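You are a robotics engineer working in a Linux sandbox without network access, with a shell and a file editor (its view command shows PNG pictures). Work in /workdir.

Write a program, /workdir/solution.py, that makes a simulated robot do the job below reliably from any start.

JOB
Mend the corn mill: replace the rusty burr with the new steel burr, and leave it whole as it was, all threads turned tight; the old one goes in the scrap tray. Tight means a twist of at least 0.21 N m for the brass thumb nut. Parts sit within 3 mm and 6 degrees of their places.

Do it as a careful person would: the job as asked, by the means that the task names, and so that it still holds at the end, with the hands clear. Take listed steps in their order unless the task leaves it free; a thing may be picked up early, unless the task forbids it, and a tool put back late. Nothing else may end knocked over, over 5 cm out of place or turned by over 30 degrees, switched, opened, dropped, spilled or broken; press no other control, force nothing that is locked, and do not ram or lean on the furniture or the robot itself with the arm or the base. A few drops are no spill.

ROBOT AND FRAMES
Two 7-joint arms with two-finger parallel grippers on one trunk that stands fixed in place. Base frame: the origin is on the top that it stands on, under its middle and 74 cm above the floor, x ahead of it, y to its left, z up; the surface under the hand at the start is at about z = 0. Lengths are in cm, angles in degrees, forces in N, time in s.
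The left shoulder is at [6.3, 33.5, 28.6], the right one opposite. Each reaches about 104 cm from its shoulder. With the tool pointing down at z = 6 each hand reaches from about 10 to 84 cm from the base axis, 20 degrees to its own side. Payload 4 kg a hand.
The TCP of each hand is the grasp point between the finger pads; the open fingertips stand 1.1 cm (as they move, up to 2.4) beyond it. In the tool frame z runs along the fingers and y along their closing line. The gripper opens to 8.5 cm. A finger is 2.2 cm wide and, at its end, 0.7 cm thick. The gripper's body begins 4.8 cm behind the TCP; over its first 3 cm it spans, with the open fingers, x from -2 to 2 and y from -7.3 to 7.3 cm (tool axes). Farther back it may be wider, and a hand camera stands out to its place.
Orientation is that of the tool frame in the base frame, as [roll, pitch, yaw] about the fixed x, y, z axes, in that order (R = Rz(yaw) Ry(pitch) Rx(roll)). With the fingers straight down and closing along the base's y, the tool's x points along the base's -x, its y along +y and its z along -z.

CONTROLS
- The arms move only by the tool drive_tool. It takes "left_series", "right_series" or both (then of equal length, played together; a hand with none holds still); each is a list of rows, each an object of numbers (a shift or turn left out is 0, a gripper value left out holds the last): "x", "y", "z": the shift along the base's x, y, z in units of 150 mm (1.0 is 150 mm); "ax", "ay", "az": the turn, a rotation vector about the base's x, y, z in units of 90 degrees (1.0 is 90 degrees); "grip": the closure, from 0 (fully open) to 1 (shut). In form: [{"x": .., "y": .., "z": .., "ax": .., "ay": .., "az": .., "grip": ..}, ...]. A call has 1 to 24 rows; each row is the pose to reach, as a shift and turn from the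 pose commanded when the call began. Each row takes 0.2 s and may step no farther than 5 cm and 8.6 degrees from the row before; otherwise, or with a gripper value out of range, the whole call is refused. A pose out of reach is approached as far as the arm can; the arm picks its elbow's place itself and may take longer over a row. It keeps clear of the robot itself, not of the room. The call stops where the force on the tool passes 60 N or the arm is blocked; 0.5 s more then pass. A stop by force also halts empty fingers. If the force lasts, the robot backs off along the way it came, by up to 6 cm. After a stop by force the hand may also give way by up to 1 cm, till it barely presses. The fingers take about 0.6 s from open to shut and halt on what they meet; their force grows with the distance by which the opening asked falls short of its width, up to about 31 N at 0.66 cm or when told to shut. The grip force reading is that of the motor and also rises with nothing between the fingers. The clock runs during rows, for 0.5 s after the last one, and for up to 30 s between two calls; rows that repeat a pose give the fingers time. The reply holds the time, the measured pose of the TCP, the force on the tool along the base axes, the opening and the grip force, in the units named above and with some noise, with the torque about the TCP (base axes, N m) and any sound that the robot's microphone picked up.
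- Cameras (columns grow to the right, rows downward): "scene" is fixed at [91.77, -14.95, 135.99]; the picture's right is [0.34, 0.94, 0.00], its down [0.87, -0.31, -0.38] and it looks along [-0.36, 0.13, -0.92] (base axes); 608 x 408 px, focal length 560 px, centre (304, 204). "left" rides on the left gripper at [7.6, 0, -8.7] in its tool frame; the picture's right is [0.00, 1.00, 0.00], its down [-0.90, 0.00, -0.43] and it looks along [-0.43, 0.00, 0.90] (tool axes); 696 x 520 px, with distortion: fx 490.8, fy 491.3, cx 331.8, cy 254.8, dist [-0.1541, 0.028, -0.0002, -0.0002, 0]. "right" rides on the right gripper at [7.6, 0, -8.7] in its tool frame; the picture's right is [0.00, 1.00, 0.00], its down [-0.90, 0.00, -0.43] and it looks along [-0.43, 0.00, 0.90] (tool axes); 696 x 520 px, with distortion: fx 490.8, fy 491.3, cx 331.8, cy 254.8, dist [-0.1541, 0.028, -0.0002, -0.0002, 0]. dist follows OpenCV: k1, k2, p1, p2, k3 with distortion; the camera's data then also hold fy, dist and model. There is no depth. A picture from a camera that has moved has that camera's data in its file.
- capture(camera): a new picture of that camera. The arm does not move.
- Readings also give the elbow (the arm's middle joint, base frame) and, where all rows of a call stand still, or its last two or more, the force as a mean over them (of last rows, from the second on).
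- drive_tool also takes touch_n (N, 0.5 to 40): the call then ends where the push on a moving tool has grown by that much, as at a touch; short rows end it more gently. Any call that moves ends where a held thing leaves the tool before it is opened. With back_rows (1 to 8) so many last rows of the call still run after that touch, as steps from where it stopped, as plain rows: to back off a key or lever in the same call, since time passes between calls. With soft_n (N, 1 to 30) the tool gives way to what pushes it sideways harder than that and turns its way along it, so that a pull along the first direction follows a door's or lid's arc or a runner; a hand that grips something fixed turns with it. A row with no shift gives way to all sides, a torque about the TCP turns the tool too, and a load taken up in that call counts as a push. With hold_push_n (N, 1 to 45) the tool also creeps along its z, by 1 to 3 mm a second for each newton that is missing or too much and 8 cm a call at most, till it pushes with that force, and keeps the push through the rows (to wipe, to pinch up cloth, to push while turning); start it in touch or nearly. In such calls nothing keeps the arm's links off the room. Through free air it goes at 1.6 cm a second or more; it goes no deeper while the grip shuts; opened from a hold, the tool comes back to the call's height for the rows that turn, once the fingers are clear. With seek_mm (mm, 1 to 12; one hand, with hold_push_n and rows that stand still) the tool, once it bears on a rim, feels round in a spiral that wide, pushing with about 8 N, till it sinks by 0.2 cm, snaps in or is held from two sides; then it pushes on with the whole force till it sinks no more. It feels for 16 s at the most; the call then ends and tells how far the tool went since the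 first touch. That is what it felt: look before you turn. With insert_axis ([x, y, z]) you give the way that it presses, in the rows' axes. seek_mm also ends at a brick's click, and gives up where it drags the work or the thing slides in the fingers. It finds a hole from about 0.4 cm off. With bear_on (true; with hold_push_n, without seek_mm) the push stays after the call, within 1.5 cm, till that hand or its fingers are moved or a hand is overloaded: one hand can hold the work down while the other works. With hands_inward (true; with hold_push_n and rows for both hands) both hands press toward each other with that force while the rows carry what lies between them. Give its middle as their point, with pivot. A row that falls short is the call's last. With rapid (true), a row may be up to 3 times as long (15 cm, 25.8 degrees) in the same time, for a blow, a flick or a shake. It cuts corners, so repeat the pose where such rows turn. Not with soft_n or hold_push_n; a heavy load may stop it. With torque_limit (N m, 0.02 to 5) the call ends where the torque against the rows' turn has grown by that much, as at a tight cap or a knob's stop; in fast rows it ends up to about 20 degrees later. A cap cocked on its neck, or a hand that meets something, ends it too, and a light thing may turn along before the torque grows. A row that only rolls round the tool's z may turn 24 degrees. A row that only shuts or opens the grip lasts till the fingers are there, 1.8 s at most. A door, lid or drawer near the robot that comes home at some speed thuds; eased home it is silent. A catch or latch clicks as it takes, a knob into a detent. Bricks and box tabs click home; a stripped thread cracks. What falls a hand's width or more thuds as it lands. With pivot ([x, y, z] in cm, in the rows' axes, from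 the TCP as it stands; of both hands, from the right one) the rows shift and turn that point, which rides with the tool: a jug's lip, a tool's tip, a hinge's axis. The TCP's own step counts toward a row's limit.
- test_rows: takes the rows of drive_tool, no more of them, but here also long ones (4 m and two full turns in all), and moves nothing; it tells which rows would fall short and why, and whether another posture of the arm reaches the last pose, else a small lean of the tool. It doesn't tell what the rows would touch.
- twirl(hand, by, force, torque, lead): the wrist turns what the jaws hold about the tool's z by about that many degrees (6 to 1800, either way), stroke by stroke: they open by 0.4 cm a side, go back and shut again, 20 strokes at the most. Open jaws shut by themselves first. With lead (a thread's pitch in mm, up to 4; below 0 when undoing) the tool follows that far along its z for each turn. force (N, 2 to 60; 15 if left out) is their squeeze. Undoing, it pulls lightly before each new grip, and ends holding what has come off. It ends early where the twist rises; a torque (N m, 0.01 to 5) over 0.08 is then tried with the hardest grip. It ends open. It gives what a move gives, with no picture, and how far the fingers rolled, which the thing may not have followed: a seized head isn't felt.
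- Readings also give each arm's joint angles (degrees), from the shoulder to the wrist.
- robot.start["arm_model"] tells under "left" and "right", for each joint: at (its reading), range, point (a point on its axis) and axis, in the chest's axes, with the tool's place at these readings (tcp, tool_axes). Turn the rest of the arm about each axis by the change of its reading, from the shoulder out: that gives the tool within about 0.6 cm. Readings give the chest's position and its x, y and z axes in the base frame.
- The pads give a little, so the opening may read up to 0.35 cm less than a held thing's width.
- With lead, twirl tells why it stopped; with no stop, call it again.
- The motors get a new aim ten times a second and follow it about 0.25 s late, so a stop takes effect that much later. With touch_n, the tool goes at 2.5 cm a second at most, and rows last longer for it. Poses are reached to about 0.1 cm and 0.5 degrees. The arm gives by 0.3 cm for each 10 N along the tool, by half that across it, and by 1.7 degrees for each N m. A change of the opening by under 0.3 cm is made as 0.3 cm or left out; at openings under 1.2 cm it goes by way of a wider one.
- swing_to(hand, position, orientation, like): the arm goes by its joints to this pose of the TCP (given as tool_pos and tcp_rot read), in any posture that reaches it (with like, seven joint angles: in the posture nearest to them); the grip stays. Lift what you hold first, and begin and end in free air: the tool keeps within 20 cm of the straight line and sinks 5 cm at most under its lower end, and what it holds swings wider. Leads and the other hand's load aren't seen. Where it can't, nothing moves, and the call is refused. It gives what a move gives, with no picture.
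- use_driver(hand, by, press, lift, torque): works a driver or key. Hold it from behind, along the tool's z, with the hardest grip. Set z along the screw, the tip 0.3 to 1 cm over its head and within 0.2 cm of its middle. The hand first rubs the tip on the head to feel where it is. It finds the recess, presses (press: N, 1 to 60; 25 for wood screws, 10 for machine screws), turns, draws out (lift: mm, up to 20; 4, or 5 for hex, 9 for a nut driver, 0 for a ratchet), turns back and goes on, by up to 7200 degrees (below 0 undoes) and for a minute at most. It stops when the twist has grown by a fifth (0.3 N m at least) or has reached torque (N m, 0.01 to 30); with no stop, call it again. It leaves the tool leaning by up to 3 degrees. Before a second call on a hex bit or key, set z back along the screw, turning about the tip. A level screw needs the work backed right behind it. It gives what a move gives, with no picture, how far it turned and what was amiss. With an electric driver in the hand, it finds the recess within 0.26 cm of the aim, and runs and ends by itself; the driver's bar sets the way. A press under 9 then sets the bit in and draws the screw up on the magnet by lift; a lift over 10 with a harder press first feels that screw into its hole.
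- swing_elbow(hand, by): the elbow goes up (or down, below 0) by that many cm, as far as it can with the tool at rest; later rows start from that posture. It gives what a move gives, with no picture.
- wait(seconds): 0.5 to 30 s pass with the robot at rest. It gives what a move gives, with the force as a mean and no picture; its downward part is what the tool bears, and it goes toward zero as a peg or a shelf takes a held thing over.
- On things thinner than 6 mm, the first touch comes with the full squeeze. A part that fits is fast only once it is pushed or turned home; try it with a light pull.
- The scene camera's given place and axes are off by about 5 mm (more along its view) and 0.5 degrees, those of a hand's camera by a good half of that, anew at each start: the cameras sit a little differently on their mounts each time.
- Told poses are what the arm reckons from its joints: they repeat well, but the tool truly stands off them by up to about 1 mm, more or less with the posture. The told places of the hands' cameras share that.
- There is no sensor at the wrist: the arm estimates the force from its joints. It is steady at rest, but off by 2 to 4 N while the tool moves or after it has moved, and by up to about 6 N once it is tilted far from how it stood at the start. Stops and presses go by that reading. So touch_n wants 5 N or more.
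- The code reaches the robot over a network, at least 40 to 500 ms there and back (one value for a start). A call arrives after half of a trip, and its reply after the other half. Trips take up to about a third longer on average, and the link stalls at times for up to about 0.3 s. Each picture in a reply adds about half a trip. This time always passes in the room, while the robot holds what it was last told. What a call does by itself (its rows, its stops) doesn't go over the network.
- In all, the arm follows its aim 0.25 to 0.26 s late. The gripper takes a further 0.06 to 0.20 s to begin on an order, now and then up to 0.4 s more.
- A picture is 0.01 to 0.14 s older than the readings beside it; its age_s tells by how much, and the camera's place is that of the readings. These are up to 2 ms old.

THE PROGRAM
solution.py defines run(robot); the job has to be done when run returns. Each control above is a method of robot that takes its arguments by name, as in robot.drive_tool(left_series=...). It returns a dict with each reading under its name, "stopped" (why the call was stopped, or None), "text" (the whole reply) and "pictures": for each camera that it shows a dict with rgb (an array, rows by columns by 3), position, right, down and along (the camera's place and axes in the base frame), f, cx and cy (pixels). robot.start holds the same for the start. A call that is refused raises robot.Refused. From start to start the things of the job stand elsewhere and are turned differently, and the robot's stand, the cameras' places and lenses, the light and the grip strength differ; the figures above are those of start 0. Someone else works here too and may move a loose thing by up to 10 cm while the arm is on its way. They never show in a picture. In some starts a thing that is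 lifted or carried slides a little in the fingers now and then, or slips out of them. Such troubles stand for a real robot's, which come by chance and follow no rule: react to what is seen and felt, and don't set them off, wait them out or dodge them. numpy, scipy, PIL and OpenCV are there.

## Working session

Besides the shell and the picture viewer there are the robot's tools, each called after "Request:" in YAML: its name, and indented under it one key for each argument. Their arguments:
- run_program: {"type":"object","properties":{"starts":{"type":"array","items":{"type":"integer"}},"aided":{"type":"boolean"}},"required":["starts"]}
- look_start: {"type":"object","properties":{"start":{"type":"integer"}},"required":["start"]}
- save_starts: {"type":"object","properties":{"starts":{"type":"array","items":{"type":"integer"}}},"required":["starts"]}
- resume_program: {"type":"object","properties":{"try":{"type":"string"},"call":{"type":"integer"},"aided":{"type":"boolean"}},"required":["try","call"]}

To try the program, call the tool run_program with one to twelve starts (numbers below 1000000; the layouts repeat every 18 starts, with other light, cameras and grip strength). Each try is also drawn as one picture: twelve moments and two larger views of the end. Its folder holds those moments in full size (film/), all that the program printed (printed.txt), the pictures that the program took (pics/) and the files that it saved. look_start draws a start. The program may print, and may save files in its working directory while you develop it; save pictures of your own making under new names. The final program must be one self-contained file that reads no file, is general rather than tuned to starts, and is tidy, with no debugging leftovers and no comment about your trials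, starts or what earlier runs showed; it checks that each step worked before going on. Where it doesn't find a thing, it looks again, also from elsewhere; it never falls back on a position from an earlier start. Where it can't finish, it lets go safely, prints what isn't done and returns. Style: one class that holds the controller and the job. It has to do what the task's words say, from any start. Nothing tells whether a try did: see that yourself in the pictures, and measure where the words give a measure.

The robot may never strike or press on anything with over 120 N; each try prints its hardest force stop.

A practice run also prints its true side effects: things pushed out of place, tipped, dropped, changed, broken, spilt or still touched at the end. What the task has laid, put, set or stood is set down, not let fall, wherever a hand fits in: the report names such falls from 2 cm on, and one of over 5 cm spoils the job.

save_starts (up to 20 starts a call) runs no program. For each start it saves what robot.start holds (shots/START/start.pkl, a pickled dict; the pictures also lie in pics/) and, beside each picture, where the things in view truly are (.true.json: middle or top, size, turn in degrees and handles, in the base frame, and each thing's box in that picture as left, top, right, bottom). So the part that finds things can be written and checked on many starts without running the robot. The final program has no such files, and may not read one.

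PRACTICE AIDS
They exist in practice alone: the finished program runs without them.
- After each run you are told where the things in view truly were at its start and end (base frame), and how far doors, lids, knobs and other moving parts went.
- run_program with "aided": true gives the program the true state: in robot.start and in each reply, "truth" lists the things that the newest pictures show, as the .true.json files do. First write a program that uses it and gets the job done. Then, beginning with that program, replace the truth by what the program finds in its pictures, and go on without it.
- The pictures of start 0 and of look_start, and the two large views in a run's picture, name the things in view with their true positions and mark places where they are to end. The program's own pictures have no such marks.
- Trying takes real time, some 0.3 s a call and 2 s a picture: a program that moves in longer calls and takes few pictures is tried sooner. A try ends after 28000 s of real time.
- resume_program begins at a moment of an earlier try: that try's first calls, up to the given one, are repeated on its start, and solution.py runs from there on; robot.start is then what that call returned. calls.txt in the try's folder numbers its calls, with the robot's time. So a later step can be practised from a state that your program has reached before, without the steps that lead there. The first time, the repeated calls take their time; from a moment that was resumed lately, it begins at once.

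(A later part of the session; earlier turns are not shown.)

```bash
cd /workdir && sed -n 1,500p src/b_job.py
```

```text
# ---------------------------------------------------------------- the hand, the parts and the room they need
# A post is [x, y, top, radius]; a ball is [x, y, z, radius].

SIDES = {'left': 1, 'right': -1}
SPINDLE_TOP, THREAD_START, LEAD = 17.4, 16.3, 0.125
SEATS = {'nut': 15.6, 'crank': 14.0, 'hopper': 6.2, 'steel burr': 6.2, 'rusty burr': 6.2}
TRAY_FLOOR, PLATE_TOP, SPOKES_TOP = 0.4, 0.7, 3.45
CRADLES = {'crank': (5, 0, 0.5), 'steel burr': (0, 0, 2.2), 'rusty burr': (0, 0, 2.2)}      # where a nut can come to lie
TWISTS = (0.35, 0.35, 0.35, 0.31, 0.31, 0.27, 0.27)     # N m; the lower ones are for fingers that slip
CRANK_DRAG = 3.0                                        # how far the nut takes the crank round with it
ROBOT_POSTS = np.array([[6, 33, 99, 7], [6, -33, 99, 9], [-1, 0, 99, 4], [2, 0, 15, 7]], float)     # for the left arm
BURR_POSTS = [(0, 0, 2.2, 2.8)]
POSTS = {
    'nut': [(0, 0, 1.8, 1.6)],
    'crank': [(0, 0, 1.6, 1.4), *((x, 0, 1, 1) for x in (2.5, 4.2, 6, 7.7)), (10, 0, 5.4, 1.4)],
    'hopper': [(0, 0, 5.85, 6.2), (0, 0, 7.7, 1.4)],
    'steel burr': BURR_POSTS,
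    'rusty burr': BURR_POSTS,
    'tray': [(x, y, 2.5, 2.7) for x in (-4.3, -1.4, 1.4, 4.3) for y in (-3.3, 0, 3.3)],
    'mill': [(0, 0, 7, 5), (0, 0, SPINDLE_TOP, 0.8), (0, -6, 5, 2.2), (0, -8, 4.2, 2),
             *((x, y, 1.4, 0.7) for x in (-6.2, 6.2) for y in (-4.7, 4.7)),
             *((x, y, PLATE_TOP, 1.8) for x in np.linspace(-5.9, 5.9, 6) for y in np.linspace(-4.4, 4.4, 5))],
    'leaflet': [(x, y + 1.5, min(26.5, 2 * y + 4), 1.8) for x in np.arange(-20, 21, 2.5) for y in np.arange(0, 17, 2.5)],
}


def grip_of(width, opening, point=(0, 0, 0), height=0.0, sides=(), back=0.0, lean=0.0, spin=0.0):
    """A way to hold a part: the TCP's height over a point of it and distance behind that, the azimuths at which
    the pads lie flat on it, and how far it may spin in them."""
    return SimpleNamespace(width=width, opening=opening, point=np.array(point), height=height,
                           sides=np.array(sides, float), back=back, lean=lean, spin=spin)


# The spindle stands far above a seated burr, so the hand takes that from aslant.
BURR_GRIP = grip_of(5.55, 6.6, height=3.05, sides=range(10, 360, 20), back=0.4, lean=33, spin=9)
GRIPS = {
    'nut': grip_of(3.0, 4.3, height=2.9, sides=range(0, 360, 15)),
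    'crank': grip_of(1.6, 3.2, height=2.5, sides=[180], back=2.8, spin=5),
    'hopper': grip_of(2.45, 4.0, height=7.8, sides=[a + b for a in range(0, 360, 60) for b in (-7.5, 7.5)], spin=20),
    'steel burr': BURR_GRIP,
    'rusty burr': BURR_GRIP,
}
# A part that has fallen over, or lies in a corner, is pinched across something round.
PINCHES = {
    'nut': grip_of(3.0, 4.4, (0, 0, 1.25)),
    'crank': grip_of(2.7, 4.6, (10, 0, 3.5)),
    'hopper': grip_of(2.5, 4.2, (0, 0, 6.9)),
    'upturned hopper': grip_of(7.5, 8.5, (0, 0, 1.2)),
    'steel burr': grip_of(5.55, 6.8, (0, 0, 1.1)),
    'rusty burr': grip_of(5.55, 6.8, (0, 0, 1.1)),
}


def balls_of(name, at):
    return spread_out([(x, y, radius, radius) for x, y, _, radius in POSTS[name]], at)


def posts_of(name, at):
    if at.tilt < 45:
        return spread_out(POSTS[name], at)
    return np.array([(x, y, z + radius, radius) for x, y, z, radius in balls_of(name, at)])


def bodies_of(posts, at):
    """The corners of a prism round each post."""
    return [spread_out([[x, y, z] + (radius + 0.4) * unit(a) for z in (0, min(top, 30)) for a in range(0, 360, 24)], at)
            for x, y, top, radius in posts]


def pose_of(p, azimuth, lean=0.0):
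    return np.array([*p, azimuth, lean, 0.0])


def raised(pose, height, spin=0.0):
    return pose + [0, 0, height, spin, 0, 0]


def tool_axes(pose):
    return Rotation.from_euler('xyz', [180 + pose[5], -pose[4], pose[3]], degrees=True).as_matrix()


def drawn_back(pose, distance):
    return pose - np.pad(distance * tool_axes(pose)[:, 2], (0, 3))


def hand_at(pose):
    return SimpleNamespace(p=pose[:3], R=tool_axes(pose))


def grasp_of(grip, at, azimuth):
    return pose_of(at.p - grip.back * unit(azimuth) + grip.height * UP, azimuth, grip.lean)


def grasps(grip, at):
    return [grasp_of(grip, at, azimuth) for azimuth in at.yaw + grip.sides]


def pinches(name, at):
    """The grip for a part as it lies, and the poses that take it there with the closing line across its axis."""
    grip = PINCHES['upturned hopper' if name == 'hopper' and at.tilt > 135 else name]
    centre, poses = at.p + at.R @ grip.point, []
    for side in (90, 270) if name == 'crank' else (0, 180) if on_its_side(at) else range(0, 360, 20):
        for lean in (-35, -15, 0, 15, 30, 45):
            axes = tool_axes(pose_of(centre, at.yaw + side, lean))
            lowest = centre[2] + 0.8 * axes[2, 2] - 1.1 * abs(axes[2, 0])
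            p = centre - (fingertip(grip.width) - 0.8) * axes[:, 2] + max(0.2 - lowest, 0) * UP
            if grip is not PINCHES['hopper'] or axes[:, 2] @ at.R[:, 2] < -0.3:
                poses.append(pose_of(p, at.yaw + side, lean))
    return grip, poses


def rocking(at, pose):
    """The change of lean that takes a pinched part to its next lie toward upright, and what speaks against that pose."""
    tipped = np.degrees(np.arctan2(at.R[:, 2] @ unit(pose[3]), at.R[2, 2]))
    wanted, allowed = (np.copysign(95, -pose[4]), 8) if abs(tipped) > 135 else (tipped, 32)
    change = np.clip(pose[4] + wanted, -45, 55) - pose[4]
    if abs(wanted - change) > allowed:
        return 0.0, 20 + excess(-pose[4], 15)
    return change, excess(abs(wanted - change), 10) + excess(-pose[4], 15)


def in_steps(start, stops, step=4.5, spin=8.0):
    """Poses from a start through some stops, at most a step and a spin apart."""
    poses = []
    for stop in stops:
        size = max(np.linalg.norm((stop - start)[:3]) / step, np.linalg.norm((stop - start)[3:]) / spin)
        poses += list(np.linspace(start, stop, int(np.ceil(size - 0.001)) + 1)[1:])
        start = stop
    return poses or [start]


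def hand_balls(opening):
    y = opening / 2
    finger = np.array([(0, y + 0.2, 1.0, 1.1), (0, y + 0.7, -0.6, 1.4), (0, y + 1.6, -2.6, 1.8), (0, y / 2 + 3.4, -5.5, 2),
                       (0, 3, -7, 2.3), (6, 2.4, -15.3, 2.7)])
    return np.vstack([finger, finger * [1, -1, 1, 1], (0, 0, -7, 2.3), (0, 0, -12, 4.2), (-4.3, 0, -10, 2.8),
                      (8.1, 0, -9.8, 2.7), (0, 0, -18, 5), (0, 0, -24, 5.5), (0, 0, -31, 6.5)])


def beside(points, posts):
    """The level distance of each point from each post."""
    return np.hypot(points[..., None, 0] - posts[:, 0], points[..., None, 1] - posts[:, 1]) - posts[:, 3]


def clearance(balls, posts):
    aside, above = beside(balls, posts), balls[:, None, 2] - posts[:, 2]
    distance = np.where((aside > 0) & (above > 0), np.hypot(aside, above), np.maximum(aside, above))
    return (distance - balls[:, None, 3]).min()


def excess(value, scale):
    return (np.maximum(value, 0) / scale) ** 2


def strain(shoulder, pose):
    """How awkward a pose is for an arm with its elbow up: cramped, stretched, or the wrist near a limit or straight."""
    fingers = tool_axes(pose)[:, 2]
    wrist = pose[:3] - 31 * fingers - shoulder
    reach, out = np.linalg.norm(wrist), unit(bearing(wrist))
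    pitch = np.arcsin(wrist[2] / reach) - np.arccos(np.clip((reach ** 2 + 31.4 ** 2 - 42.1 ** 2) / (62.8 * reach), -1, 1))
    bend = np.degrees(np.arccos(np.clip(fingers @ (out * np.cos(pitch) + UP * np.sin(pitch)), -1, 1)))
    backward = np.degrees(np.arcsin(np.clip(fingers @ (UP * np.cos(pitch) - out * np.sin(pitch)), -1, 1)))
    return (excess(33 - reach, 3) + excess(reach - 64, 4) + excess(bend - 90, 10) + excess(28 - bend, 6)
            + excess(backward + 10, 10) + excess(abs(pose[3] - bearing(wrist)) - 110, 40))


class Stuck(Exception):
    """A step has gone wrong too often."""


class MillMender:
    """The controller and the job. A step that goes wrong raises RuntimeError and is tried again."""

    def __init__(self, robot):
        self.robot, self.reply = robot, robot.start
        self.hand = self.shoulder = self.aim = None
        self.mount = np.zeros(6)            # the hand camera's offset from its told place
        self.first_sight = None             # the view in which the mill was found, and its place in that view
        self.at, self.mislaid = {}, set()   # where things stand, and which have to be looked for first
        self.tumbled = set()                # the mislaid parts that may have fallen over
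        self.vain_searches = []             # a thing's name for each search that did not find it
        self.spots = {}                     # where parts are laid aside
        self.held = self.grip = None        # the held part's name, and the grip
        self.hold = None                    # its place in the tool frame; that frame is upright when it is set down
        self.table = None                   # a map of the distance to the end of the bare top
        self.stroke = None                  # the azimuths between which the hand can turn over the spindle
        self.run_down = 0.0                 # how far the nut has been turned on

    # ------------------------------------------------------------ moving

    def call(self, control, **arguments):
        reply = getattr(self.robot, control)(**arguments)
        if 't' in reply:
            self.reply = reply
        return reply

    def read(self, name):
        return self.reply[f'{self.hand}_{name}']

    def measured(self):
        roll, pitch, yaw = self.read('tcp_rot')
        return np.array([*self.read('tool_pos'), self.aim[3] + wrap(yaw - self.aim[3]), -pitch, wrap(roll - 180)])

    def outward(self, p):
        return bearing(p[:3] - self.shoulder)

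    def series(self, poses, opening=None):
        """The rows that lead from the aim through some poses."""
        rows, last = [], np.zeros(3)
        grip = {} if opening is None else {'grip': float(np.clip(1 - opening / 8.53, 0, 1))}
        for pose in poses:
            spin = Rotation.from_matrix(tool_axes(pose) @ tool_axes(self.aim).T).as_rotvec(degrees=True)
            long_way = spin * (1 - 360 / max(np.linalg.norm(spin), 1e-9))
            last = spin if np.linalg.norm(spin - last) < np.linalg.norm(long_way - last) else long_way
            values = np.r_[(pose - self.aim)[:3] / 15, last / 90].round(7).tolist()
            rows.append(dict(zip(('x', 'y', 'z', 'ax', 'ay', 'az'), values), **grip))
        return {f'{self.hand}_series': rows}

    def move(self, *stops, step=4.5, spin=8.0, opening=None, may_halt=False, **feel):
        """Move through some stops. Returns False at a halt that was allowed or felt for; any other is a trouble."""
        poses = in_steps(self.aim, stops, step, spin)
        while poses:
            count = min(24, len(poses))
            while count > 1 and abs(poses[count - 1][3] - self.aim[3]) > 110 and np.any(poses[count - 1][4:] != self.aim[4:]):
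                count -= 1
            stopped = self.call('drive_tool', **self.series(poses[:count], opening), **feel)['stopped']
            self.aim, poses = poses[count - 1], poses[count:]
            off = self.measured() - self.aim
            halted = stopped or np.linalg.norm(off[:3]) > 0.7 or np.linalg.norm(off[3:]) > 5
            if halted:
                self.aim = self.measured()
            self.check_hold()
            if halted and not (feel or may_halt):
                raise RuntimeError(stopped or 'the arm fell short')
            if halted:
                return False
        return True

    def jaws(self, opening):
        self.call('drive_tool', **self.series([self.aim], opening))
        return self.read('gripper_width')

    def reachable(self, stops):
        poses = in_steps(self.aim, stops, 200, 60)
        return len(poses) <= 24 and f'{self.hand} hand would fall short' not in self.call('test_rows', **self.series(poses))

    def use(self, hand):
        """Work with one hand, lifted clear; the other waits high up at its own side."""
        shifts = {}
        for name, side in SIDES.items():
            p = np.array(self.reply[f'{name}_tool_pos'])
            shifts[name] = max(46 - p[2], 0) * UP if name == hand else [36, 46 * side, 52] - p
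        count = int(max(map(np.linalg.norm, shifts.values())) / 4.8) + 1
        self.call('drive_tool', **{f'{name}_series': [dict(zip('xyz', (shift * (k + 1) / count / 15).tolist()))
                                                      for k in range(count)] for name, shift in shifts.items()})
        self.hand, self.shoulder = hand, np.array([6.3, 33.5 * SIDES[hand], 28.6])
        self.take_bearings()

    def take_bearings(self):
        """Aim where the hand is, with its azimuth counted from the arm's outward direction."""
        self.aim = pose_of(self.shoulder, self.outward(np.array(self.read('tool_pos'))))
        self.aim = self.measured()

    def swing_over(self, p):
        """Swing into a plain posture, with the camera looking straight down on a place."""
        azimuth = float(self.outward(p))
        self.call('swing_to', hand=self.hand, position=[float(p[0]), float(p[1]), 46.0], orientation=[180, -25, azimuth],
                  like=[-SIDES[self.hand] * azimuth, 15, 0, 80, 0, 70, 0])
        self.take_bearings()
        self.check_hold()

    def regroup(self):
        """Rise clear of everything and swing over the middle of the work."""
        mill = self.at['mill']
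        if self.aim[2] < 40:
            nearer = np.array([*(0.75 * self.aim[:2] + 0.25 * mill.p[:2]), 41, *self.aim[3:]])
            if not self.move(*self.route([nearer], self.read('gripper_width')), may_halt=True):
                self.move(raised(self.aim, 41 - self.aim[2]), may_halt=self.aim[2] > 21)
        self.swing_over(mill.p + 8 * unit(mill.yaw))

    # ------------------------------------------------------------ planning

    def posts(self, site=None):
        """What stands in the way, leaving out the things at the site that is being worked on."""
        things = [posts_of(name, at) for name, at in self.at.items()
                  if site is None or np.linalg.norm((at.p - site)[:2]) > (3.5 if name == 'hopper' else 1.5)]
        return np.vstack([ROBOT_POSTS * [1, SIDES[self.hand], 1, 1], *things])

    def route(self, stops, opening):
        """A way through some stops that arches over whatever stands in between."""
        body, posts = hand_balls(opening), self.posts()
        posts = posts[posts[:, 2] < 40]
        if self.held:
            body = np.vstack([body, balls_of(self.held, self.hold)])
        way, corners = [self.aim], [0]
        for stop in stops:
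            way += in_steps(way[-1], [stop], 1.5)
            corners.append(len(way) - 1)
        way = np.array(way)
        for pose in way:
            balls = spread_out(body, hand_at(pose))
            room = balls[:, 3:] + 1.3
            pose[2] += np.where(beside(balls, posts) < room, posts[:, 2] + room - balls[:, 2:3], 0).max(initial=0)
        peaks = [0]
        while peaks[-1] < len(way) - 1:
            rises = way[peaks[-1] + 1:, 2] - way[peaks[-1], 2]
            slopes = rises / np.arange(1, len(rises) + 1)
            peaks.append(peaks[-1] + 1 + np.flatnonzero(slopes > slopes.max() - 1e-6)[-1])
        way[:, 2] = np.interp(np.arange(len(way)), peaks, way[peaks, 2])
        way = [self.aim, *way[sorted({*peaks, *corners})], stops[-1]]
        return [a for a, b in zip(way[1:-1], way) if np.abs(a - b).max() > 0.05 and np.abs(a - way[-1]).max() > 0.05] + way[-1:]

    def way_over(self, pose, height, opening):
        """The easiest way to a height over a pose from which the arm can go down to it, or None."""
        end = raised(pose, height)
        halfway = (self.aim + end) / 2 * [1, 1, 1, 1, 0, 0]
        over_mill = pose_of(self.at['mill'].p + 30 * UP, halfway[3])
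        ways = [self.route(stops, opening) for stops in ([end], [halfway, end], [over_mill, end])]
        ways.sort(key=lambda way: sum(1 + min(strain(self.shoulder, a), 20) for a in in_steps(self.aim, way)))
        if self.held:
            # Going straight up and down leaves only the clear top under a part.
            top = max(stop[2] for stop in ways[0])
            ways.insert(0, [*(raised(stop, top - stop[2]) for stop in (self.aim, *ways[0])), end])
        return next((way for way in ways if self.reachable(way + [pose])), None)

    def ranked(self, poses, opening, posts, bother=None):
        """Costs and poses, the easiest and roomiest first, wound either way round; those that don't fit are left out."""
        body, rated = hand_balls(opening), []
        for pose in poses:
            room, out = clearance(spread_out(body, hand_at(pose)), posts), self.outward(pose)
            for azimuth in out + wrap(pose[3] - out) + np.array([0, -360, 360]):
                wound = raised(pose, 0, azimuth - pose[3])
                if room > -0.7 and abs(azimuth - out) < 200 and abs(azimuth - self.aim[3]) < 350:
                    cost = strain(self.shoulder, wound) + strain(self.shoulder, raised(wound, 8)) + excess(2 - room, 0.6)
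                    rated.append((cost + (bother(wound) if bother else 0), wound))
        return sorted(rated, key=lambda entry: entry[0] + abs(entry[1][3] - self.aim[3]) / 150)

    def travel(self, poses, height=0.0, site=None, opening=None, bother=None):
        """Go to a height over the handiest of some poses, and return that pose."""
        width = opening or self.read('gripper_width')
        if abs(self.read('joint angles')[4]) > 105:
            self.regroup()
        elif self.read('elbow')[2] < 42:
            self.call('swing_elbow', hand=self.hand, by=8)
        for first_try in (True, False):
            for _, pose in self.ranked(poses, width, self.posts(site), bother)[:10]:
                way = self.way_over(pose, height, width)
                if way:
                    self.move(*way, opening=opening)
                    return pose
            if first_try:
                self.regroup()
        raise RuntimeError('the arm finds no way there')

    def map_table(self, views):
        """Map the top round the mill, a cell to a cm: how far it is from each cell to where no wood was seen."""
        cells = np.dstack([*np.meshgrid(np.arange(-45, 46), np.arange(-45, 46)), np.zeros((91, 91))]) + self.at['mill'].p
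        labels = np.array([labels_at(view, project(view, cells)) for view in views])
        wood = np.any((labels & WOOD) | (labels == BRASS), axis=0) | (self.table.room > 0 if self.table else False)
        wood = cv2.medianBlur(wood.astype(np.uint8), 3)
        wood = cv2.morphologyEx(wood, cv2.MORPH_CLOSE, np.ones((4, 4), np.uint8), borderValue=0)
        self.table = SimpleNamespace(cells=cells, room=cv2.distanceTransform(wood, cv2.DIST_L2, 5))

    def free_places(self, name, posts):
        """Places on the bare top where a part has room, with what speaks against them."""
        mill, cells = self.at['mill'], self.table.cells
        room = np.minimum(self.table.room, beside(cells, posts).min(axis=2)).astype(np.float32)
        places = cells[::2, ::2].reshape(-1, 3)
        reach = np.linalg.norm((places - self.shoulder)[:, :2], axis=1)
        from_other_arm = np.linalg.norm((places - self.shoulder * [1, -1, 1])[:, :2], axis=1)
        effort = (np.linalg.norm(places - mill.p, axis=1) / 10 + excess(33 - reach, 3) + excess(reach - 64, 3)
                  + excess(21 - from_other_arm, 2))
        if 'steel burr' in self.at and name != 'steel burr':
            effort += excess(9 + POSTS[name][0][3] - np.linalg.norm(places - self.at['steel burr'].p, axis=1), 4)
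        for spin in range(-150, 181, 30) if name == 'crank' else [0]:
            feet = spread_out(POSTS[name], placing((0, 0, 0), mill.yaw + spin))
            free = (read_at(room, (places[:, None] + feet[:, :3] - cells[0, 0])[..., :2]) - feet[:, 3]).min(axis=1)
            costs = effort + excess(4.5 - free, 1.6) + abs(spin) / 150
            yield from ((costs[k], placing(places[k], mill.yaw + spin)) for k in np.argsort(costs)[:60] if free[k] > 1.2)

    def spot_for(self, name):
        """A place near the mill with room to set a part down, held as it is, and to take it up again."""
        if name in self.spots:
            return self.spots[name]
        grip, options = GRIPS[name], []
        posts = np.vstack([self.posts()] + [posts_of(other, at) for other, at in self.spots.items()])
        for cost, at in self.free_places(name, posts):
            puts = takes = self.ranked(grasps(grip, at)[::1 if name == 'crank' else 2], grip.opening + 1, posts)
            if self.held == name:
                yaws = [at.yaw] if name == 'crank' else range(0, 360, 30)
                puts = self.ranked([self.holding(at.p, yaw) for yaw in yaws], self.grip.opening + 1, posts)
            if takes and puts:
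                options.append((cost + takes[0][0] + (self.held == name) * puts[0][0], at, puts[0][1]))
        options.sort(key=lambda option: option[0])
        while options:
            _, at, pose = options[0]
            if self.way_over(pose, 7, grip.opening):
                self.spots[name] = at
                return at
            options = [other for other in options if np.linalg.norm((other[2] - pose) * [1, 1, 0, 0.1, 0, 0]) > 4]
        raise RuntimeError(f'there is no room for the {name}')

    # ------------------------------------------------------------ looking

    def look(self):
        view = remounted(view_of(self.call('capture', camera=self.hand)['pictures'][self.hand]), self.mount)
        hide_fingers(view, hand_at(self.measured()), self.read('gripper_width'))
        return view

    def look_at_scene(self):
        return view_of(self.call('capture', camera='scene')['pictures']['scene'])

    def look_down_on(self, p, side=0.0, distance=29.0):
        """Look at a place from above and to one side, or else from wherever the arm can get to."""
        for spins in ((0, -30, 30), range(60, 301, 30)):
            poses = [pose_of(p, self.outward(p) + side + spin, lean) for spin in spins for lean in (5, 20, 35)]
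            if self.works(self.travel, [drawn_back(pose, distance) for pose in poses], opening=None if self.held else 8.5):
                break
        return self.look()

    def on_spindle(self, at):
        return at.p[2] > 5 and at.R[2, 2] > 0.8 and np.linalg.norm((at.p - self.at['mill'].p)[:2]) < 1

    def in_hopper(self, at):
        """Whether the nut, at a place, lies in the hopper."""
        return self.within('hopper', at.p, (5, 5)) and 2 < at.p[2] - self.at['hopper'].p[2] < 7

    def within(self, name, p, half_size):
        return name in self.at and np.all(abs((p - self.at[name].p) @ self.at[name].R)[:2] < half_size)

    def floor_under(self, p):
        return TRAY_FLOOR if self.within('tray', p, (5, 4)) else PLATE_TOP if self.within('mill', p, (7.5, 6)) else 0.0

    def spindle_fit(self, name, view, guess, reach):
        """How a part best fits a view along the spindle, within reach of a guess."""
        droop = 14 if name == 'crank' else 5
        fit = search([view], SHAPES[name], guess, [0.2, 0.2, reach, 1, droop, 25 * reach], guess.yaw)
        fit.p, fit.tilt = self.at['mill'].p + (SEATS[name] if fit.p[2] < SEATS[name] + 0.25 else fit.p[2]) * UP, 0.0
        return fit

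    def top_fit(self, name, view, guess, reach):
        """How a thing best fits a view over the top, within reach of a guess and lying as that does."""
        thing = lie_of(name, guess)
        fit = search([view], thing, guess, [reach, reach, 0, 0, 0, 180])
        floor = self.floor_under(fit.p) if name in GRIPS else 0.0
        if not guess.tilt and floor != guess.p[2] < 1:
            fit = search([view], thing, placing([*fit.p[:2], floor], fit.yaw), [1, 1, 0, 0, 0, 180])
        return fit

    def fallen_fit(self, name, view, p, reach, height):
        """How a part that may lie anyhow best fits a view: on a thing of some height, or else on the top."""
        if height:
            return best_lie(without_glare(view), name, p, reach, lambda _: height)
        others = set(self.at) - self.mislaid - {name, 'mill'} - ({'tray'} if name == 'rusty burr' else set())
        bodies = [body for other in others for body in bodies_of(POSTS[other], self.at[other])]
        bodies += bodies_of(ROBOT_POSTS * [1, SIDES[self.hand], 1, 0.75], placing((0, 0, 0)))
        return best_lie(top_only(view, bodies), name, p, reach, self.floor_under)

    def note(self, name, fit):
        """Note where a thing is, if it fits well enough."""
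        if plausible(fit):
            self.at[name] = place_of(fit.p, fit.R) if fit.tilt > 6 else placing(fit.p, fit.yaw)
            self.mislaid.discard(name)
            self.tumbled.discard(name)
        return plausible(fit)

    def sight(self, name, view, guess, reach):
        return self.note(name, self.top_fit(name, view, guess, reach))

    def glimpse(self, name, view, p, reach, height=0.0):
        """Look for a thing round a place in a wide view. How a fallen part lies takes a second look from near by."""
        if name not in self.tumbled:
            return self.sight(name, view, placing(p * [1, 1, 0]), reach)
        fit = self.fallen_fit(name, view, p, reach, height)
        if plausible(fit) or fit.colours > 0.7:
            middle = fit.p + fit.R @ PINCHES[name].point / 2
            near = self.fallen_fit(name, self.look_down_on(middle, distance=18), fit.p, min(reach, 10), height)
            return self.note(name, near) or fit.edges > 0.6 and self.note(name, fit)
        return False

    def spy_on_parts(self, name, view, last):
        """Look for a part along the spindle, and for a fallen nut on the parts that can catch it."""
        length = SPINDLE_TOP - SEATS[name] + 1
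        guess = placing(self.at['mill'].p + (SPINDLE_TOP + 0.5 - length / 2) * UP, last.yaw)
        fit = self.spindle_fit(name, view, guess, length / 2)
        if np.linalg.norm((last.p - guess.p)[:2]) < 4 and self.note(name, fit):
            return True
        if name != 'nut' or name not in self.tumbled or fit.colours > 0.3:
            return False
        cradles = [spread_out([point], self.at[other])[0] for other, point in CRADLES.items()
                   if other in self.at and self.on_spindle(self.at[other])]
        return (any(self.glimpse(name, view, p, 3.3, p[2]) for p in cradles)
                or 'hopper' in self.at and self.note(name, nut_in([view], self.at['hopper'])))

    def where(self, name):
        """Where a thing is. A mislaid one is looked for where it was last, from several sides, and then all round."""
        if name in self.at and name not in self.mislaid:
            return self.at[name]
```

```bash
cd /workdir && sed -n 500,1010p src/b_job.py
```

```text
            return self.at[name]
        mill = self.at['mill']
        last = self.at.pop(name, None) or placing(mill.p + 15 * unit(mill.yaw))
        outlooks = [(last.p, side) for side in (0, 90, -90)]
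        outlooks += [(mill.p + 22 * unit(mill.yaw + a), 0) for a in (0, 60, 180, 120)]
        try:
            for p, side in outlooks if self.vain_searches.count(name) < 2 else ():
                view = self.look_down_on(p * [1, 1, 0.5], side)
                if (name in SEATS and self.spy_on_parts(name, view, last) or self.glimpse(name, view, p, 25)
                        or side and self.glimpse(name, self.look_at_scene(), mill.p, 50)):
                    return self.at[name]
            self.vain_searches.append(name)
            raise self.doubt(name, f'the {name} is nowhere to be seen')
        finally:
            self.at.setdefault(name, last)

    def mislay(self, name):
        """From now on a thing has to be looked for, and may lie anyhow."""
        self.mislaid.add(name)
        self.tumbled |= {name} & set(FALLEN)

    def doubt(self, name, trouble):
        """A trouble that leaves a thing mislaid."""
        self.mislay(name)
        return RuntimeError(trouble)

    def confirm(self, name, leeway):
        """Look again at a thing. It is a trouble if it is gone, or has moved by more than the leeway."""
        before, view = self.at[name], self.look()
        if self.on_spindle(before):
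            fit = self.spindle_fit(name, view, before, 0.8)
        else:
            unmoved = search([view], lie_of(name, before), before, [1.5, 1.5, 0, 0, 0, 30])
            unmoved.edges += 0.12 if before.tilt else 0.0
            fit = self.top_fit(name, view, before, 11)
            fit = unmoved if plausible(unmoved) and merit(unmoved) > merit(fit) - 0.15 else fit
        if not self.note(name, fit):
            raise self.doubt(name, f'the {name} is not where it was')
        at = self.at[name]
        period = 360 if on_its_side(at) else SHAPES[name].period
        spin = wrap(at.yaw - before.yaw, period) if period else 0.0
        at.yaw = before.yaw + spin
        at.R = at.R if at.tilt else turn(at.yaw * UP)
        if np.linalg.norm(at.p - before.p) > leeway or abs(spin) > 15 * leeway:
            raise RuntimeError(f'the {name} has moved')
        return at

    # ------------------------------------------------------------ handling

    def held_at(self):
        hand = hand_at(self.measured())
        R = hand.R @ self.hold.R
        return SimpleNamespace(p=hand.p + hand.R @ self.hold.p, R=R, yaw=bearing(R[:, 0]))

    def hold_as(self, at):
        hand = hand_at(self.measured())
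        self.hold = SimpleNamespace(p=(at.p - hand.p) @ hand.R, R=hand.R.T @ at.R)

    def holding(self, p, yaw):
        """The pose that holds the part upright at a place."""
        R = turn(yaw * UP) @ self.hold.R.T
        roll, pitch, azimuth = Rotation.from_matrix(R).as_euler('xyz', degrees=True)
        return np.array([*(p - R @ self.hold.p), self.aim[3] + wrap(azimuth - self.aim[3]), -pitch, wrap(roll - 180)])

    def check_hold(self):
        name = self.held
        if name and ('left the tool' in (self.reply['stopped'] or '') or self.read('gripper_width') < self.grip.width - 0.6):
            self.lose_hold()
            raise RuntimeError(f'the {name} has slipped out of the fingers')

    def lose_hold(self):
        """The held part is loose somewhere below."""
        name, at = self.held, self.held_at()
        self.at[name], self.held = placing(at.p, at.yaw), None
        self.mislay(name)

    def gauge(self):
        """Measure how the held part sits in the fingers; tells whether it was seen there."""
        views, thing, guess, spin = [self.look()], SHAPES[self.held], self.held_at(), self.grip.spin
        for slide, tilt in ((0.8, 10), (1.6, 25)):
            fit = search(views, thing, guess, [slide, 0.3, slide, 1, tilt, spin], self.aim[3])
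            if abs(fit.x[4]) < 2.5:
                fit = refine(views, thing, guess, [0.4, 0.15, 0.4, 0, 0, spin / 2], self.aim[3], fit.x[:6] * [1, 1, 1, 0, 0, 1])
            if plausible(fit):
                self.hold_as(fit)
                return True
        return False

    def reach_for(self, name, grip, poses, bother=None):
        """Bring the open fingers round a part, with a look from higher up and another at the last moment."""
        at = self.at[name]
        grasp = self.travel(poses, 7, at.p, grip.opening + 1, bother)
        for height, leeway in ((2.5, 1.5), (0.0, 1.0)):
            before, at = at, self.confirm(name, leeway)
            offset = turn((at.yaw - before.yaw) * UP) @ (grasp[:3] - before.p - before.R @ grip.point)
            grasp = pose_of(at.p + at.R @ grip.point + offset, grasp[3] + at.yaw - before.yaw, grasp[4])
            if height:
                self.move(raised(grasp, height), opening=grip.opening)
        self.move(raised(grasp, 2))
        if not self.move(grasp, step=1.0, touch_n=10) and self.aim[2] > grasp[2] + (0.8 if bother else 0.3):
            raise self.doubt(name, f'the fingers met something at the {name}')
        self.grip = grip

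    def reach_into_hopper(self):
        """Bring the fingers round the nut in the hopper, astride the hub and as deep as they go."""
        views = [self.look_down_on(self.at['hopper'].p + 4 * UP, side) for side in (-45, 45)]
        hopper = self.confirm('hopper', 1)
        if not self.note('nut', nut_in(views, hopper)):
            raise self.doubt('nut', 'the nut is not in the hopper')
        self.grip, out = PINCHES['nut'], (self.at['nut'].p - hopper.p)[:2]
        p = hopper.p + np.clip(np.linalg.norm(out) - 0.7, 1.5, 2.3) * unit(bearing(out)) + (SPOKES_TOP + fingertip(3)) * UP
        grasp = self.travel([pose_of(p, bearing(out) + side) for side in (0, 180)], 7, p, 4.1)
        self.confirm('hopper', 1)
        self.move(raised(grasp, 2.5))
        for opening in (4.1, 3.4):
            self.jaws(opening)
            self.move(grasp, step=0.4, touch_n=7)

    def pinch(self, name):
        if abs(self.jaws(0) - self.grip.width) > 0.3:
            raise self.doubt(name, f'the fingers did not close on the {name}')

    def lift(self):
        at = self.held_at()
        self.move(raised(self.aim, max(SPINDLE_TOP + 1.5 - at.p[2], 0) if self.on_spindle(at) else 3), step=1.5)

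    def reach_cost(self, at, grip, poses):
        """The cost of the handiest of some poses at a part that the arm can get to."""
        options = self.ranked(poses, grip.opening + 1, self.posts(at.p))[:10]
        return next((cost for cost, pose in options if self.way_over(pose, 7, grip.opening + 1)), np.inf)

    def awkward(self, name):
        """Whether a part is held askew, has fallen over or onto another, or is better got out of a corner first."""
        if self.held:
            return self.grip is not GRIPS[name]
        at, grip = self.where(name), GRIPS[name]
        if self.on_spindle(at):
            return False
        if at.tilt or at.p[2] > 1:
            return True
        cost = 0.0 if self.at_its_spot(name) else self.reach_cost(at, grip, grasps(grip, at))
        return cost > 8 and self.reach_cost(at, *pinches(name, at)) < cost - 3

    def at_its_spot(self, name):
        return name in self.spots and np.linalg.norm(self.at[name].p - self.spots[name].p) < 1.5

    def pinch_as_it_lies(self, name):
        """Pick a part up so that the hand can rock it toward upright about the closing line."""
        lie = self.at[name]
        if name == 'nut' and self.in_hopper(lie):
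            self.reach_into_hopper()
        else:
            self.reach_for(name, *pinches(name, lie), bother=lambda pose: rocking(lie, pose)[1])
        self.pinch(name)
        at = self.at.pop(name)
        rocked = self.aim + [0, 0, 0, 0, rocking(at, self.aim)[0], 0]
        frame = tool_axes(self.aim) @ tool_axes(rocked).T @ turn(at.yaw * UP)
        corners = np.vstack(bodies_of(POSTS[name][:1], at))
        middle = corners.mean(axis=0)
        self.hold_as(place_of(middle + ((corners - middle) @ frame[:, 2]).min() * frame[:, 2], frame))
        self.held = name
        self.spots.pop(name, None)
        self.lift()

    def free_nut(self):
        """Get at a nut that has fallen into the mill: the crank and the hopper come off."""
        self.make_room()
        for name in ('crank', 'hopper'):
            self.attempt(self.lay_aside, name)
        hopper = self.at['hopper']
        if not self.note('nut', nut_in([self.look_down_on(hopper.p + 4 * UP)], hopper)):
            self.mislay('nut')

    def set_right(self, name):
        """See to it that a part stands upright with room round it; it is rocked by a quarter turn at a time."""
        if name == 'nut' and not self.held and self.in_hopper(self.where(name)) and self.on_spindle(self.at['hopper']):
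            self.free_nut()
        for _ in range(5):
            if not self.awkward(name):
                return
            if not self.held:
                self.pinch_as_it_lies(name)
            self.carry_aside(name, bother=lambda pose: strain(self.shoulder, pose * [1, 1, 1, 1, -1, 1]))
            self.move(raised(self.aim, -7), step=0.6, touch_n=7)
            self.lose_hold()
            self.jaws(self.grip.opening)
            self.move(drawn_back(self.aim, 4), raised(drawn_back(self.aim, 4), 4), step=2.0)
        raise RuntimeError(f'the {name} will not stand')

    def take(self, name):
        self.set_right(name)
        if self.held:
            return
        self.reach_for(name, GRIPS[name], grasps(GRIPS[name], self.at[name]))
        self.pinch(name)
        self.hold_as(self.at[name])
        self.hold.p[1], self.held = 0.0, name
        if not self.gauge():
            self.lose_hold()
            raise RuntimeError(f'the {name} does not sit right in the fingers')
        del self.at[name]
        self.lift()

    def carry(self, p, yaws, height, bother=None):
        """Bring the held part to a height over a place, turned as suits the arm best; returns its yaw."""
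        pose = self.travel([self.holding(p, yaw) for yaw in yaws], height, p, bother=bother)
        return bearing((tool_axes(pose) @ self.hold.R)[:, 0])

    def carry_aside(self, name, bother=None):
        spot = self.spot_for(name)
        return self.carry(spot.p, [spot.yaw] if name == 'crank' else range(0, 360, 15), 3.5, bother)

    def lower(self, floor):
        """Let the held part down till it is borne; tells whether that was at the height expected."""
        for _ in range(3):
            before = self.held_at().p[2]
            borne = not self.move(raised(self.aim, floor - 0.4 - before), step=0.6, touch_n=7)
            self.gauge()
            if self.held_at().p[2] < floor + (0.45 if borne else 0.15):
                return True
            if self.held_at().p[2] > before - 0.2:
                break
        return False

    def let_go(self, p):
        """Open on a part that stands at a place, draw back and see that it has stayed."""
        name, self.held = self.held, None
        self.at[name] = placing(p, self.held_at().yaw)
        self.jaws(self.grip.opening)
        self.move(raised(self.aim, 7))
        return self.confirm(name, 1.5)

    def set_down(self, p, yaw):
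        self.gauge()
        self.move(self.holding(p + 3 * UP, yaw))
        if not self.lower(p[2]):
            return False
        self.let_go(p)
        return True

    def ease_on(self, seat, yaw):
        """Slide the held part down the spindle, feeling for the bore and then for the flats where it sticks."""
        if self.lower(seat):
            return True
        self.call('drive_tool', **self.series([self.aim] * 3), hold_push_n=10, seek_mm=2.5, insert_axis=[0, 0, -1])
        self.aim = self.measured()
        if self.lower(seat):
            return True
        for spin in (7, -7, 14, -14, 21, -21) if self.held in ('steel burr', 'crank') else ():
            p = self.held_at().p + 0.3 * UP
            self.move(raised(self.aim, 0.3), self.holding(p, yaw + spin))
            if self.lower(seat):
                return True
        return False

    # ------------------------------------------------------------ the job

    def outlooks(self):
        """Views of the top, each with the place and the reach to search: the scene camera's first, then the hands'."""
        ahead = placing((45, 0, 0))
        yield view_of(self.robot.start['pictures']['scene']), ahead, 55
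        for hand in SIDES:
            self.use(hand)
        yield self.look_at_scene(), ahead, 55
        for hand, side in SIDES.items():
            self.use(hand)
            for azimuth in (-20, 25, 65):
                p = self.shoulder * [1, 1, 0] + 48 * unit(-side * azimuth)
                self.swing_over(p)
                yield self.look(), placing(p), 35

    def find_mill(self):
        """Find the mill and the leaflet, and choose the arm that reaches the one without passing over the other."""
        for further_look, (view, guess, reach) in enumerate(self.outlooks()):
            if self.sight('mill', view, guess, reach):
                self.first_sight = view, self.at['mill'].p
            if 'mill' in self.at and (self.sight('leaflet', view, self.at['mill'], 45) or further_look):
                break
        else:
            raise RuntimeError('the mill is nowhere to be seen')
        mill = self.at['mill']

        def hindrance(hand):
            arm = np.linspace([6.3, 33.5 * SIDES[hand], 0], mill.p, 20)
            blocked = 'leaflet' in self.at and beside(arm, spread_out(POSTS['leaflet'], self.at['leaflet'])).min() < 3
            return abs(np.linalg.norm(arm[0] - mill.p) - 50) + 20 * blocked

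        self.use(min(SIDES, key=hindrance))

    def measure_mill(self):
        """Measure the mill from several sides, which also tells how the hand's camera really sits, and take stock."""
        self.mount, rough = np.zeros(6), self.at['mill']
        self.regroup()
        views = [self.look()]
        if not self.sight('mill', views[0], rough, 5):
            raise RuntimeError('the hand does not see the mill')
        mill = self.at['mill']
        over = pose_of(mill.p + 27 * UP, self.outward(mill.p))
        self.move(over)
        low = raised(over, SEATS['nut'] + GRIPS['nut'].height - 27)
        spans = [next((a for a in way * np.array([150, 125, 100, 75]) if self.reachable([low, raised(low, 0, a)])), way * 50)
                 for way in (-1, 1)]
        self.stroke = over[3] + np.array(spans)
        for height, spin in ((0, spans[1] * 2 / 3), (0, 0), (-3, spans[0] / 2), (-3, spans[0])):
            self.move(raised(over, height, spin))
            views.append(self.look())
        fit = survey(views, SHAPES['mill'], mill)
        if not plausible(fit):
            raise RuntimeError('the views of the mill do not agree')
        self.mount, self.at['mill'] = fit.x[6:], placing(fit.p * [1, 1, 0], fit.yaw)
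        mill, views = self.at['mill'], [remounted(view, self.mount) for view in views]
        first_view, first_place = self.first_sight
        first_view = remounted(first_view, np.pad((mill.p - first_place) @ first_view.R, (0, 3)))
        for name in ('nut', 'crank', 'hopper', 'rusty burr'):
            self.at[name] = placing(mill.p + SEATS[name] * UP, mill.yaw)
        for name in ('tray', 'steel burr', 'leaflet'):
            if not self.sight(name, views[0], mill, 45):
                self.sight(name, first_view, mill, 45)
        self.map_table(views)

    def make_room(self):
        """Choose where the parts are laid aside, with more looks at the top if too little of it is known."""
        mill = self.at['mill']
        for name in ('tray', 'steel burr'):
            self.where(name)
        for side in (180, 60, 0, 120):
            self.spots = {}
            if all(self.works(self.spot_for, name) for name in ('hopper', 'crank', 'nut')):
                return
            self.map_table([self.look_down_on(mill.p + 20 * unit(mill.yaw + side))])
        raise RuntimeError('the top is too full')

    def reach_for_nut(self, azimuth):
        grip = GRIPS['nut']
        self.reach_for('nut', grip, [grasp_of(grip, self.where('nut'), azimuth)])

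    def turn_nut(self, start, end, **feel):
        """One stroke of the wrist that follows the thread; the fingers first go back to its start."""
        level = pose_of([*self.at['mill'].p[:2], self.aim[2]], self.aim[3])
        if abs(self.aim[3] - start) > 5:
            self.jaws(3.9)
        if np.any(level != self.aim):
            self.move(level)
        if abs(self.aim[3] - start) > 5:
            self.move(raised(level, 0, start - level[3]), spin=23.5)
        self.pinch('nut')
        return self.move(raised(self.aim, LEAD * (end - start) / 360, end - start), spin=20, **feel)

    def undo_nut(self):
        """Turn the nut up its thread till a light pull lifts it off."""
        if self.held or not self.on_spindle(self.where('nut')):
            return
        grip = GRIPS['nut']
        self.reach_for_nut(self.stroke[0])
        while self.aim[2] - grip.height < THREAD_START + 0.7:
            self.turn_nut(*self.stroke)
            level = self.aim
            if level[2] - grip.height > THREAD_START + 0.08:
                if self.move(raised(level, 0.7), step=0.25, touch_n=7):
                    self.hold_as(placing(self.aim[:3] - grip.height * UP))
                    self.held = 'nut'
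                    del self.at['nut']
                    return
                self.move(level)
        raise RuntimeError('the nut does not come off')

    def lay_aside(self, name):
        self.set_right(name)
        if not self.held and self.at_its_spot(name):
            return
        self.take(name)
        spot = self.spot_for(name)
        if not self.set_down(spot.p, self.carry_aside(name)):
            self.table.room[np.linalg.norm(self.table.cells - spot.p, axis=2) < 5 + POSTS[name][0][3]] = 0
            raise RuntimeError(f'something lies where the {name} was to go')

    def scrap(self):
        """Lay the rusty burr in the middle of the tray."""
        name = 'rusty burr'
        self.where('tray')
        if not self.held and self.floor_under(self.where(name).p) == TRAY_FLOOR:
            return
        self.take(name)
        yaw = self.carry(self.at['tray'].p + TRAY_FLOOR * UP, range(0, 360, 10), 8)
        self.move(self.holding(self.confirm('tray', 2).p + 3.9 * UP, yaw))
        if not self.set_down(self.confirm('tray', 2).p + TRAY_FLOOR * UP, yaw):
            raise RuntimeError('the burr did not reach the floor of the tray')
        if self.floor_under(self.at[name].p) != TRAY_FLOOR:
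            raise RuntimeError('the burr is not in the tray')

    def seated(self, name, seat):
        at = self.where(name)
        askew = abs(wrap(at.yaw - self.at['mill'].yaw)) if name == 'crank' else 0
        return self.on_spindle(at) and at.p[2] < seat + 0.35 and askew < 5

    def install(self, name):
        """Put a part on the spindle, turned as it was; the nut comes to rest on the start of its thread."""
        mill, period = self.at['mill'], SHAPES[name].period
        seat = THREAD_START if name == 'nut' else SEATS[name]
        if not self.held and self.seated(name, seat):
            return
        if self.held and abs(self.holding(mill.p, 0)[4]) < self.grip.lean / 2:
            self.lay_aside(name)
        self.take(name)
        yaw = self.carry(mill.p + seat * UP, mill.yaw + np.arange(0, 360, period or 15), SPINDLE_TOP + 1.5 - seat)
        for height in (0.9, 0.5):
            self.gauge()
            self.move(self.holding(mill.p + (SPINDLE_TOP + height) * UP, yaw), step=1.0)
        if not self.ease_on(seat, yaw):
            raise RuntimeError(f'the {name} does not go down the spindle')
        if name == 'crank':
            self.move(self.holding(self.held_at().p, mill.yaw + CRANK_DRAG))
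        self.let_go(mill.p + seat * UP)
        self.spots.pop(name, None)
        if not self.seated(name, seat):
            raise RuntimeError(f'the {name} does not sit on its seat')

    def run_nut_down(self):
        """Turn the nut on in long strokes, stopping well short of its seat."""
        span = self.stroke[1] - self.stroke[0]
        self.set_right('nut')
        for name in ('hopper', 'crank') if not self.held else ():       # in case they came off to free the nut
            self.attempt(self.install, name)
        self.install('nut')
        self.reach_for_nut(self.stroke[1])
        while self.run_down + span < 360 * (THREAD_START - SEATS['nut'] - 0.05) / LEAD:
            self.run_down += span
            if not self.turn_nut(*self.stroke[::-1], torque_limit=0.45):
                break
        self.at['nut'] = placing(self.aim[:3] - GRIPS['nut'].height * UP)
        self.jaws(GRIPS['nut'].opening)
        self.move(raised(self.aim, 7))

    def tighten_nut(self):
        """Twirl the nut till it bears the twist twice over."""
        self.reach_for_nut(self.stroke @ [0.3, 0.7])
        tight = 0
        for twist in TWISTS:
            reply = self.call('twirl', hand=self.hand, by=540, force=20, torque=twist, lead=10 * LEAD)
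            self.take_bearings()
            tight = tight + 1 if 'torque asked' in (reply['stopped'] or '') else 0
            if tight == 2:
                break
        self.move(raised(self.aim, 7))
        if tight < 2 or self.confirm('nut', 1).p[2] > SEATS['nut']:
            raise RuntimeError('the nut is not tight on its seat')

    def inspect(self):
        """See that the old burr is still in the tray and the mill whole, and end with the hand high up."""
        self.mislaid.add('tray')
        self.where('tray')
        self.confirm('rusty burr', 11)
        self.scrap()
        mill = self.at['mill']
        if not plausible(refine([self.look_down_on(mill.p + 4 * UP)], SHAPES['mill'], mill, [0.2, 0.2, 0.1, 0, 0, 2])):
            raise RuntimeError('the mill does not look whole')

    def recover(self):
        """Get the hand, with the part that it holds, clear of the work."""
        if self.held:
            self.spots.pop(self.held, None)
            self.lift()
        elif self.hand and self.aim[2] < 26:
            if self.read('grasp_force') > 5:
                self.jaws(self.read('gripper_width') + 1)
            self.move(raised(self.aim, 7))

    def give_up(self):
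        """Set down what is held, and draw back."""
        for _ in range(4):
            if self.held:
                self.works(self.lay_aside, self.held)
                self.works(self.recover)

    def works(self, step, *arguments, **options):
        try:
            step(*arguments, **options)
        except (RuntimeError, self.robot.Refused) as trouble:
            print(f'Trouble: {trouble}')
            return False
        return True

    def attempt(self, *step):
        for _ in range(8):
            if self.works(*step):
                return
            self.works(self.recover)
        raise Stuck

    def run(self):
        steps = [('find the mill', self.find_mill), ('measure the mill', self.measure_mill),
                 ('find room for the parts', self.make_room), ('undo the nut', self.undo_nut),
                 *((f'take the {name} off', self.lay_aside, name) for name in ('nut', 'crank', 'hopper')),
                 ('put the rusty burr in the tray', self.scrap),
                 *((f'fit the {name}', self.install, name) for name in ('steel burr', 'hopper', 'crank')),
                 ('screw the nut on', self.run_nut_down), ('tighten the nut', self.tighten_nut),
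                 ('check the work', self.inspect)]
        for index, (_, *step) in enumerate(steps):
            try:
                self.attempt(*step)
            except Stuck:
                self.give_up()
                print('Not done: ' + ', '.join(title for title, *_ in steps[index:]) + '.')
                return
        print('The mill is mended.')


def run(robot):
    MillMender(robot).run()
```

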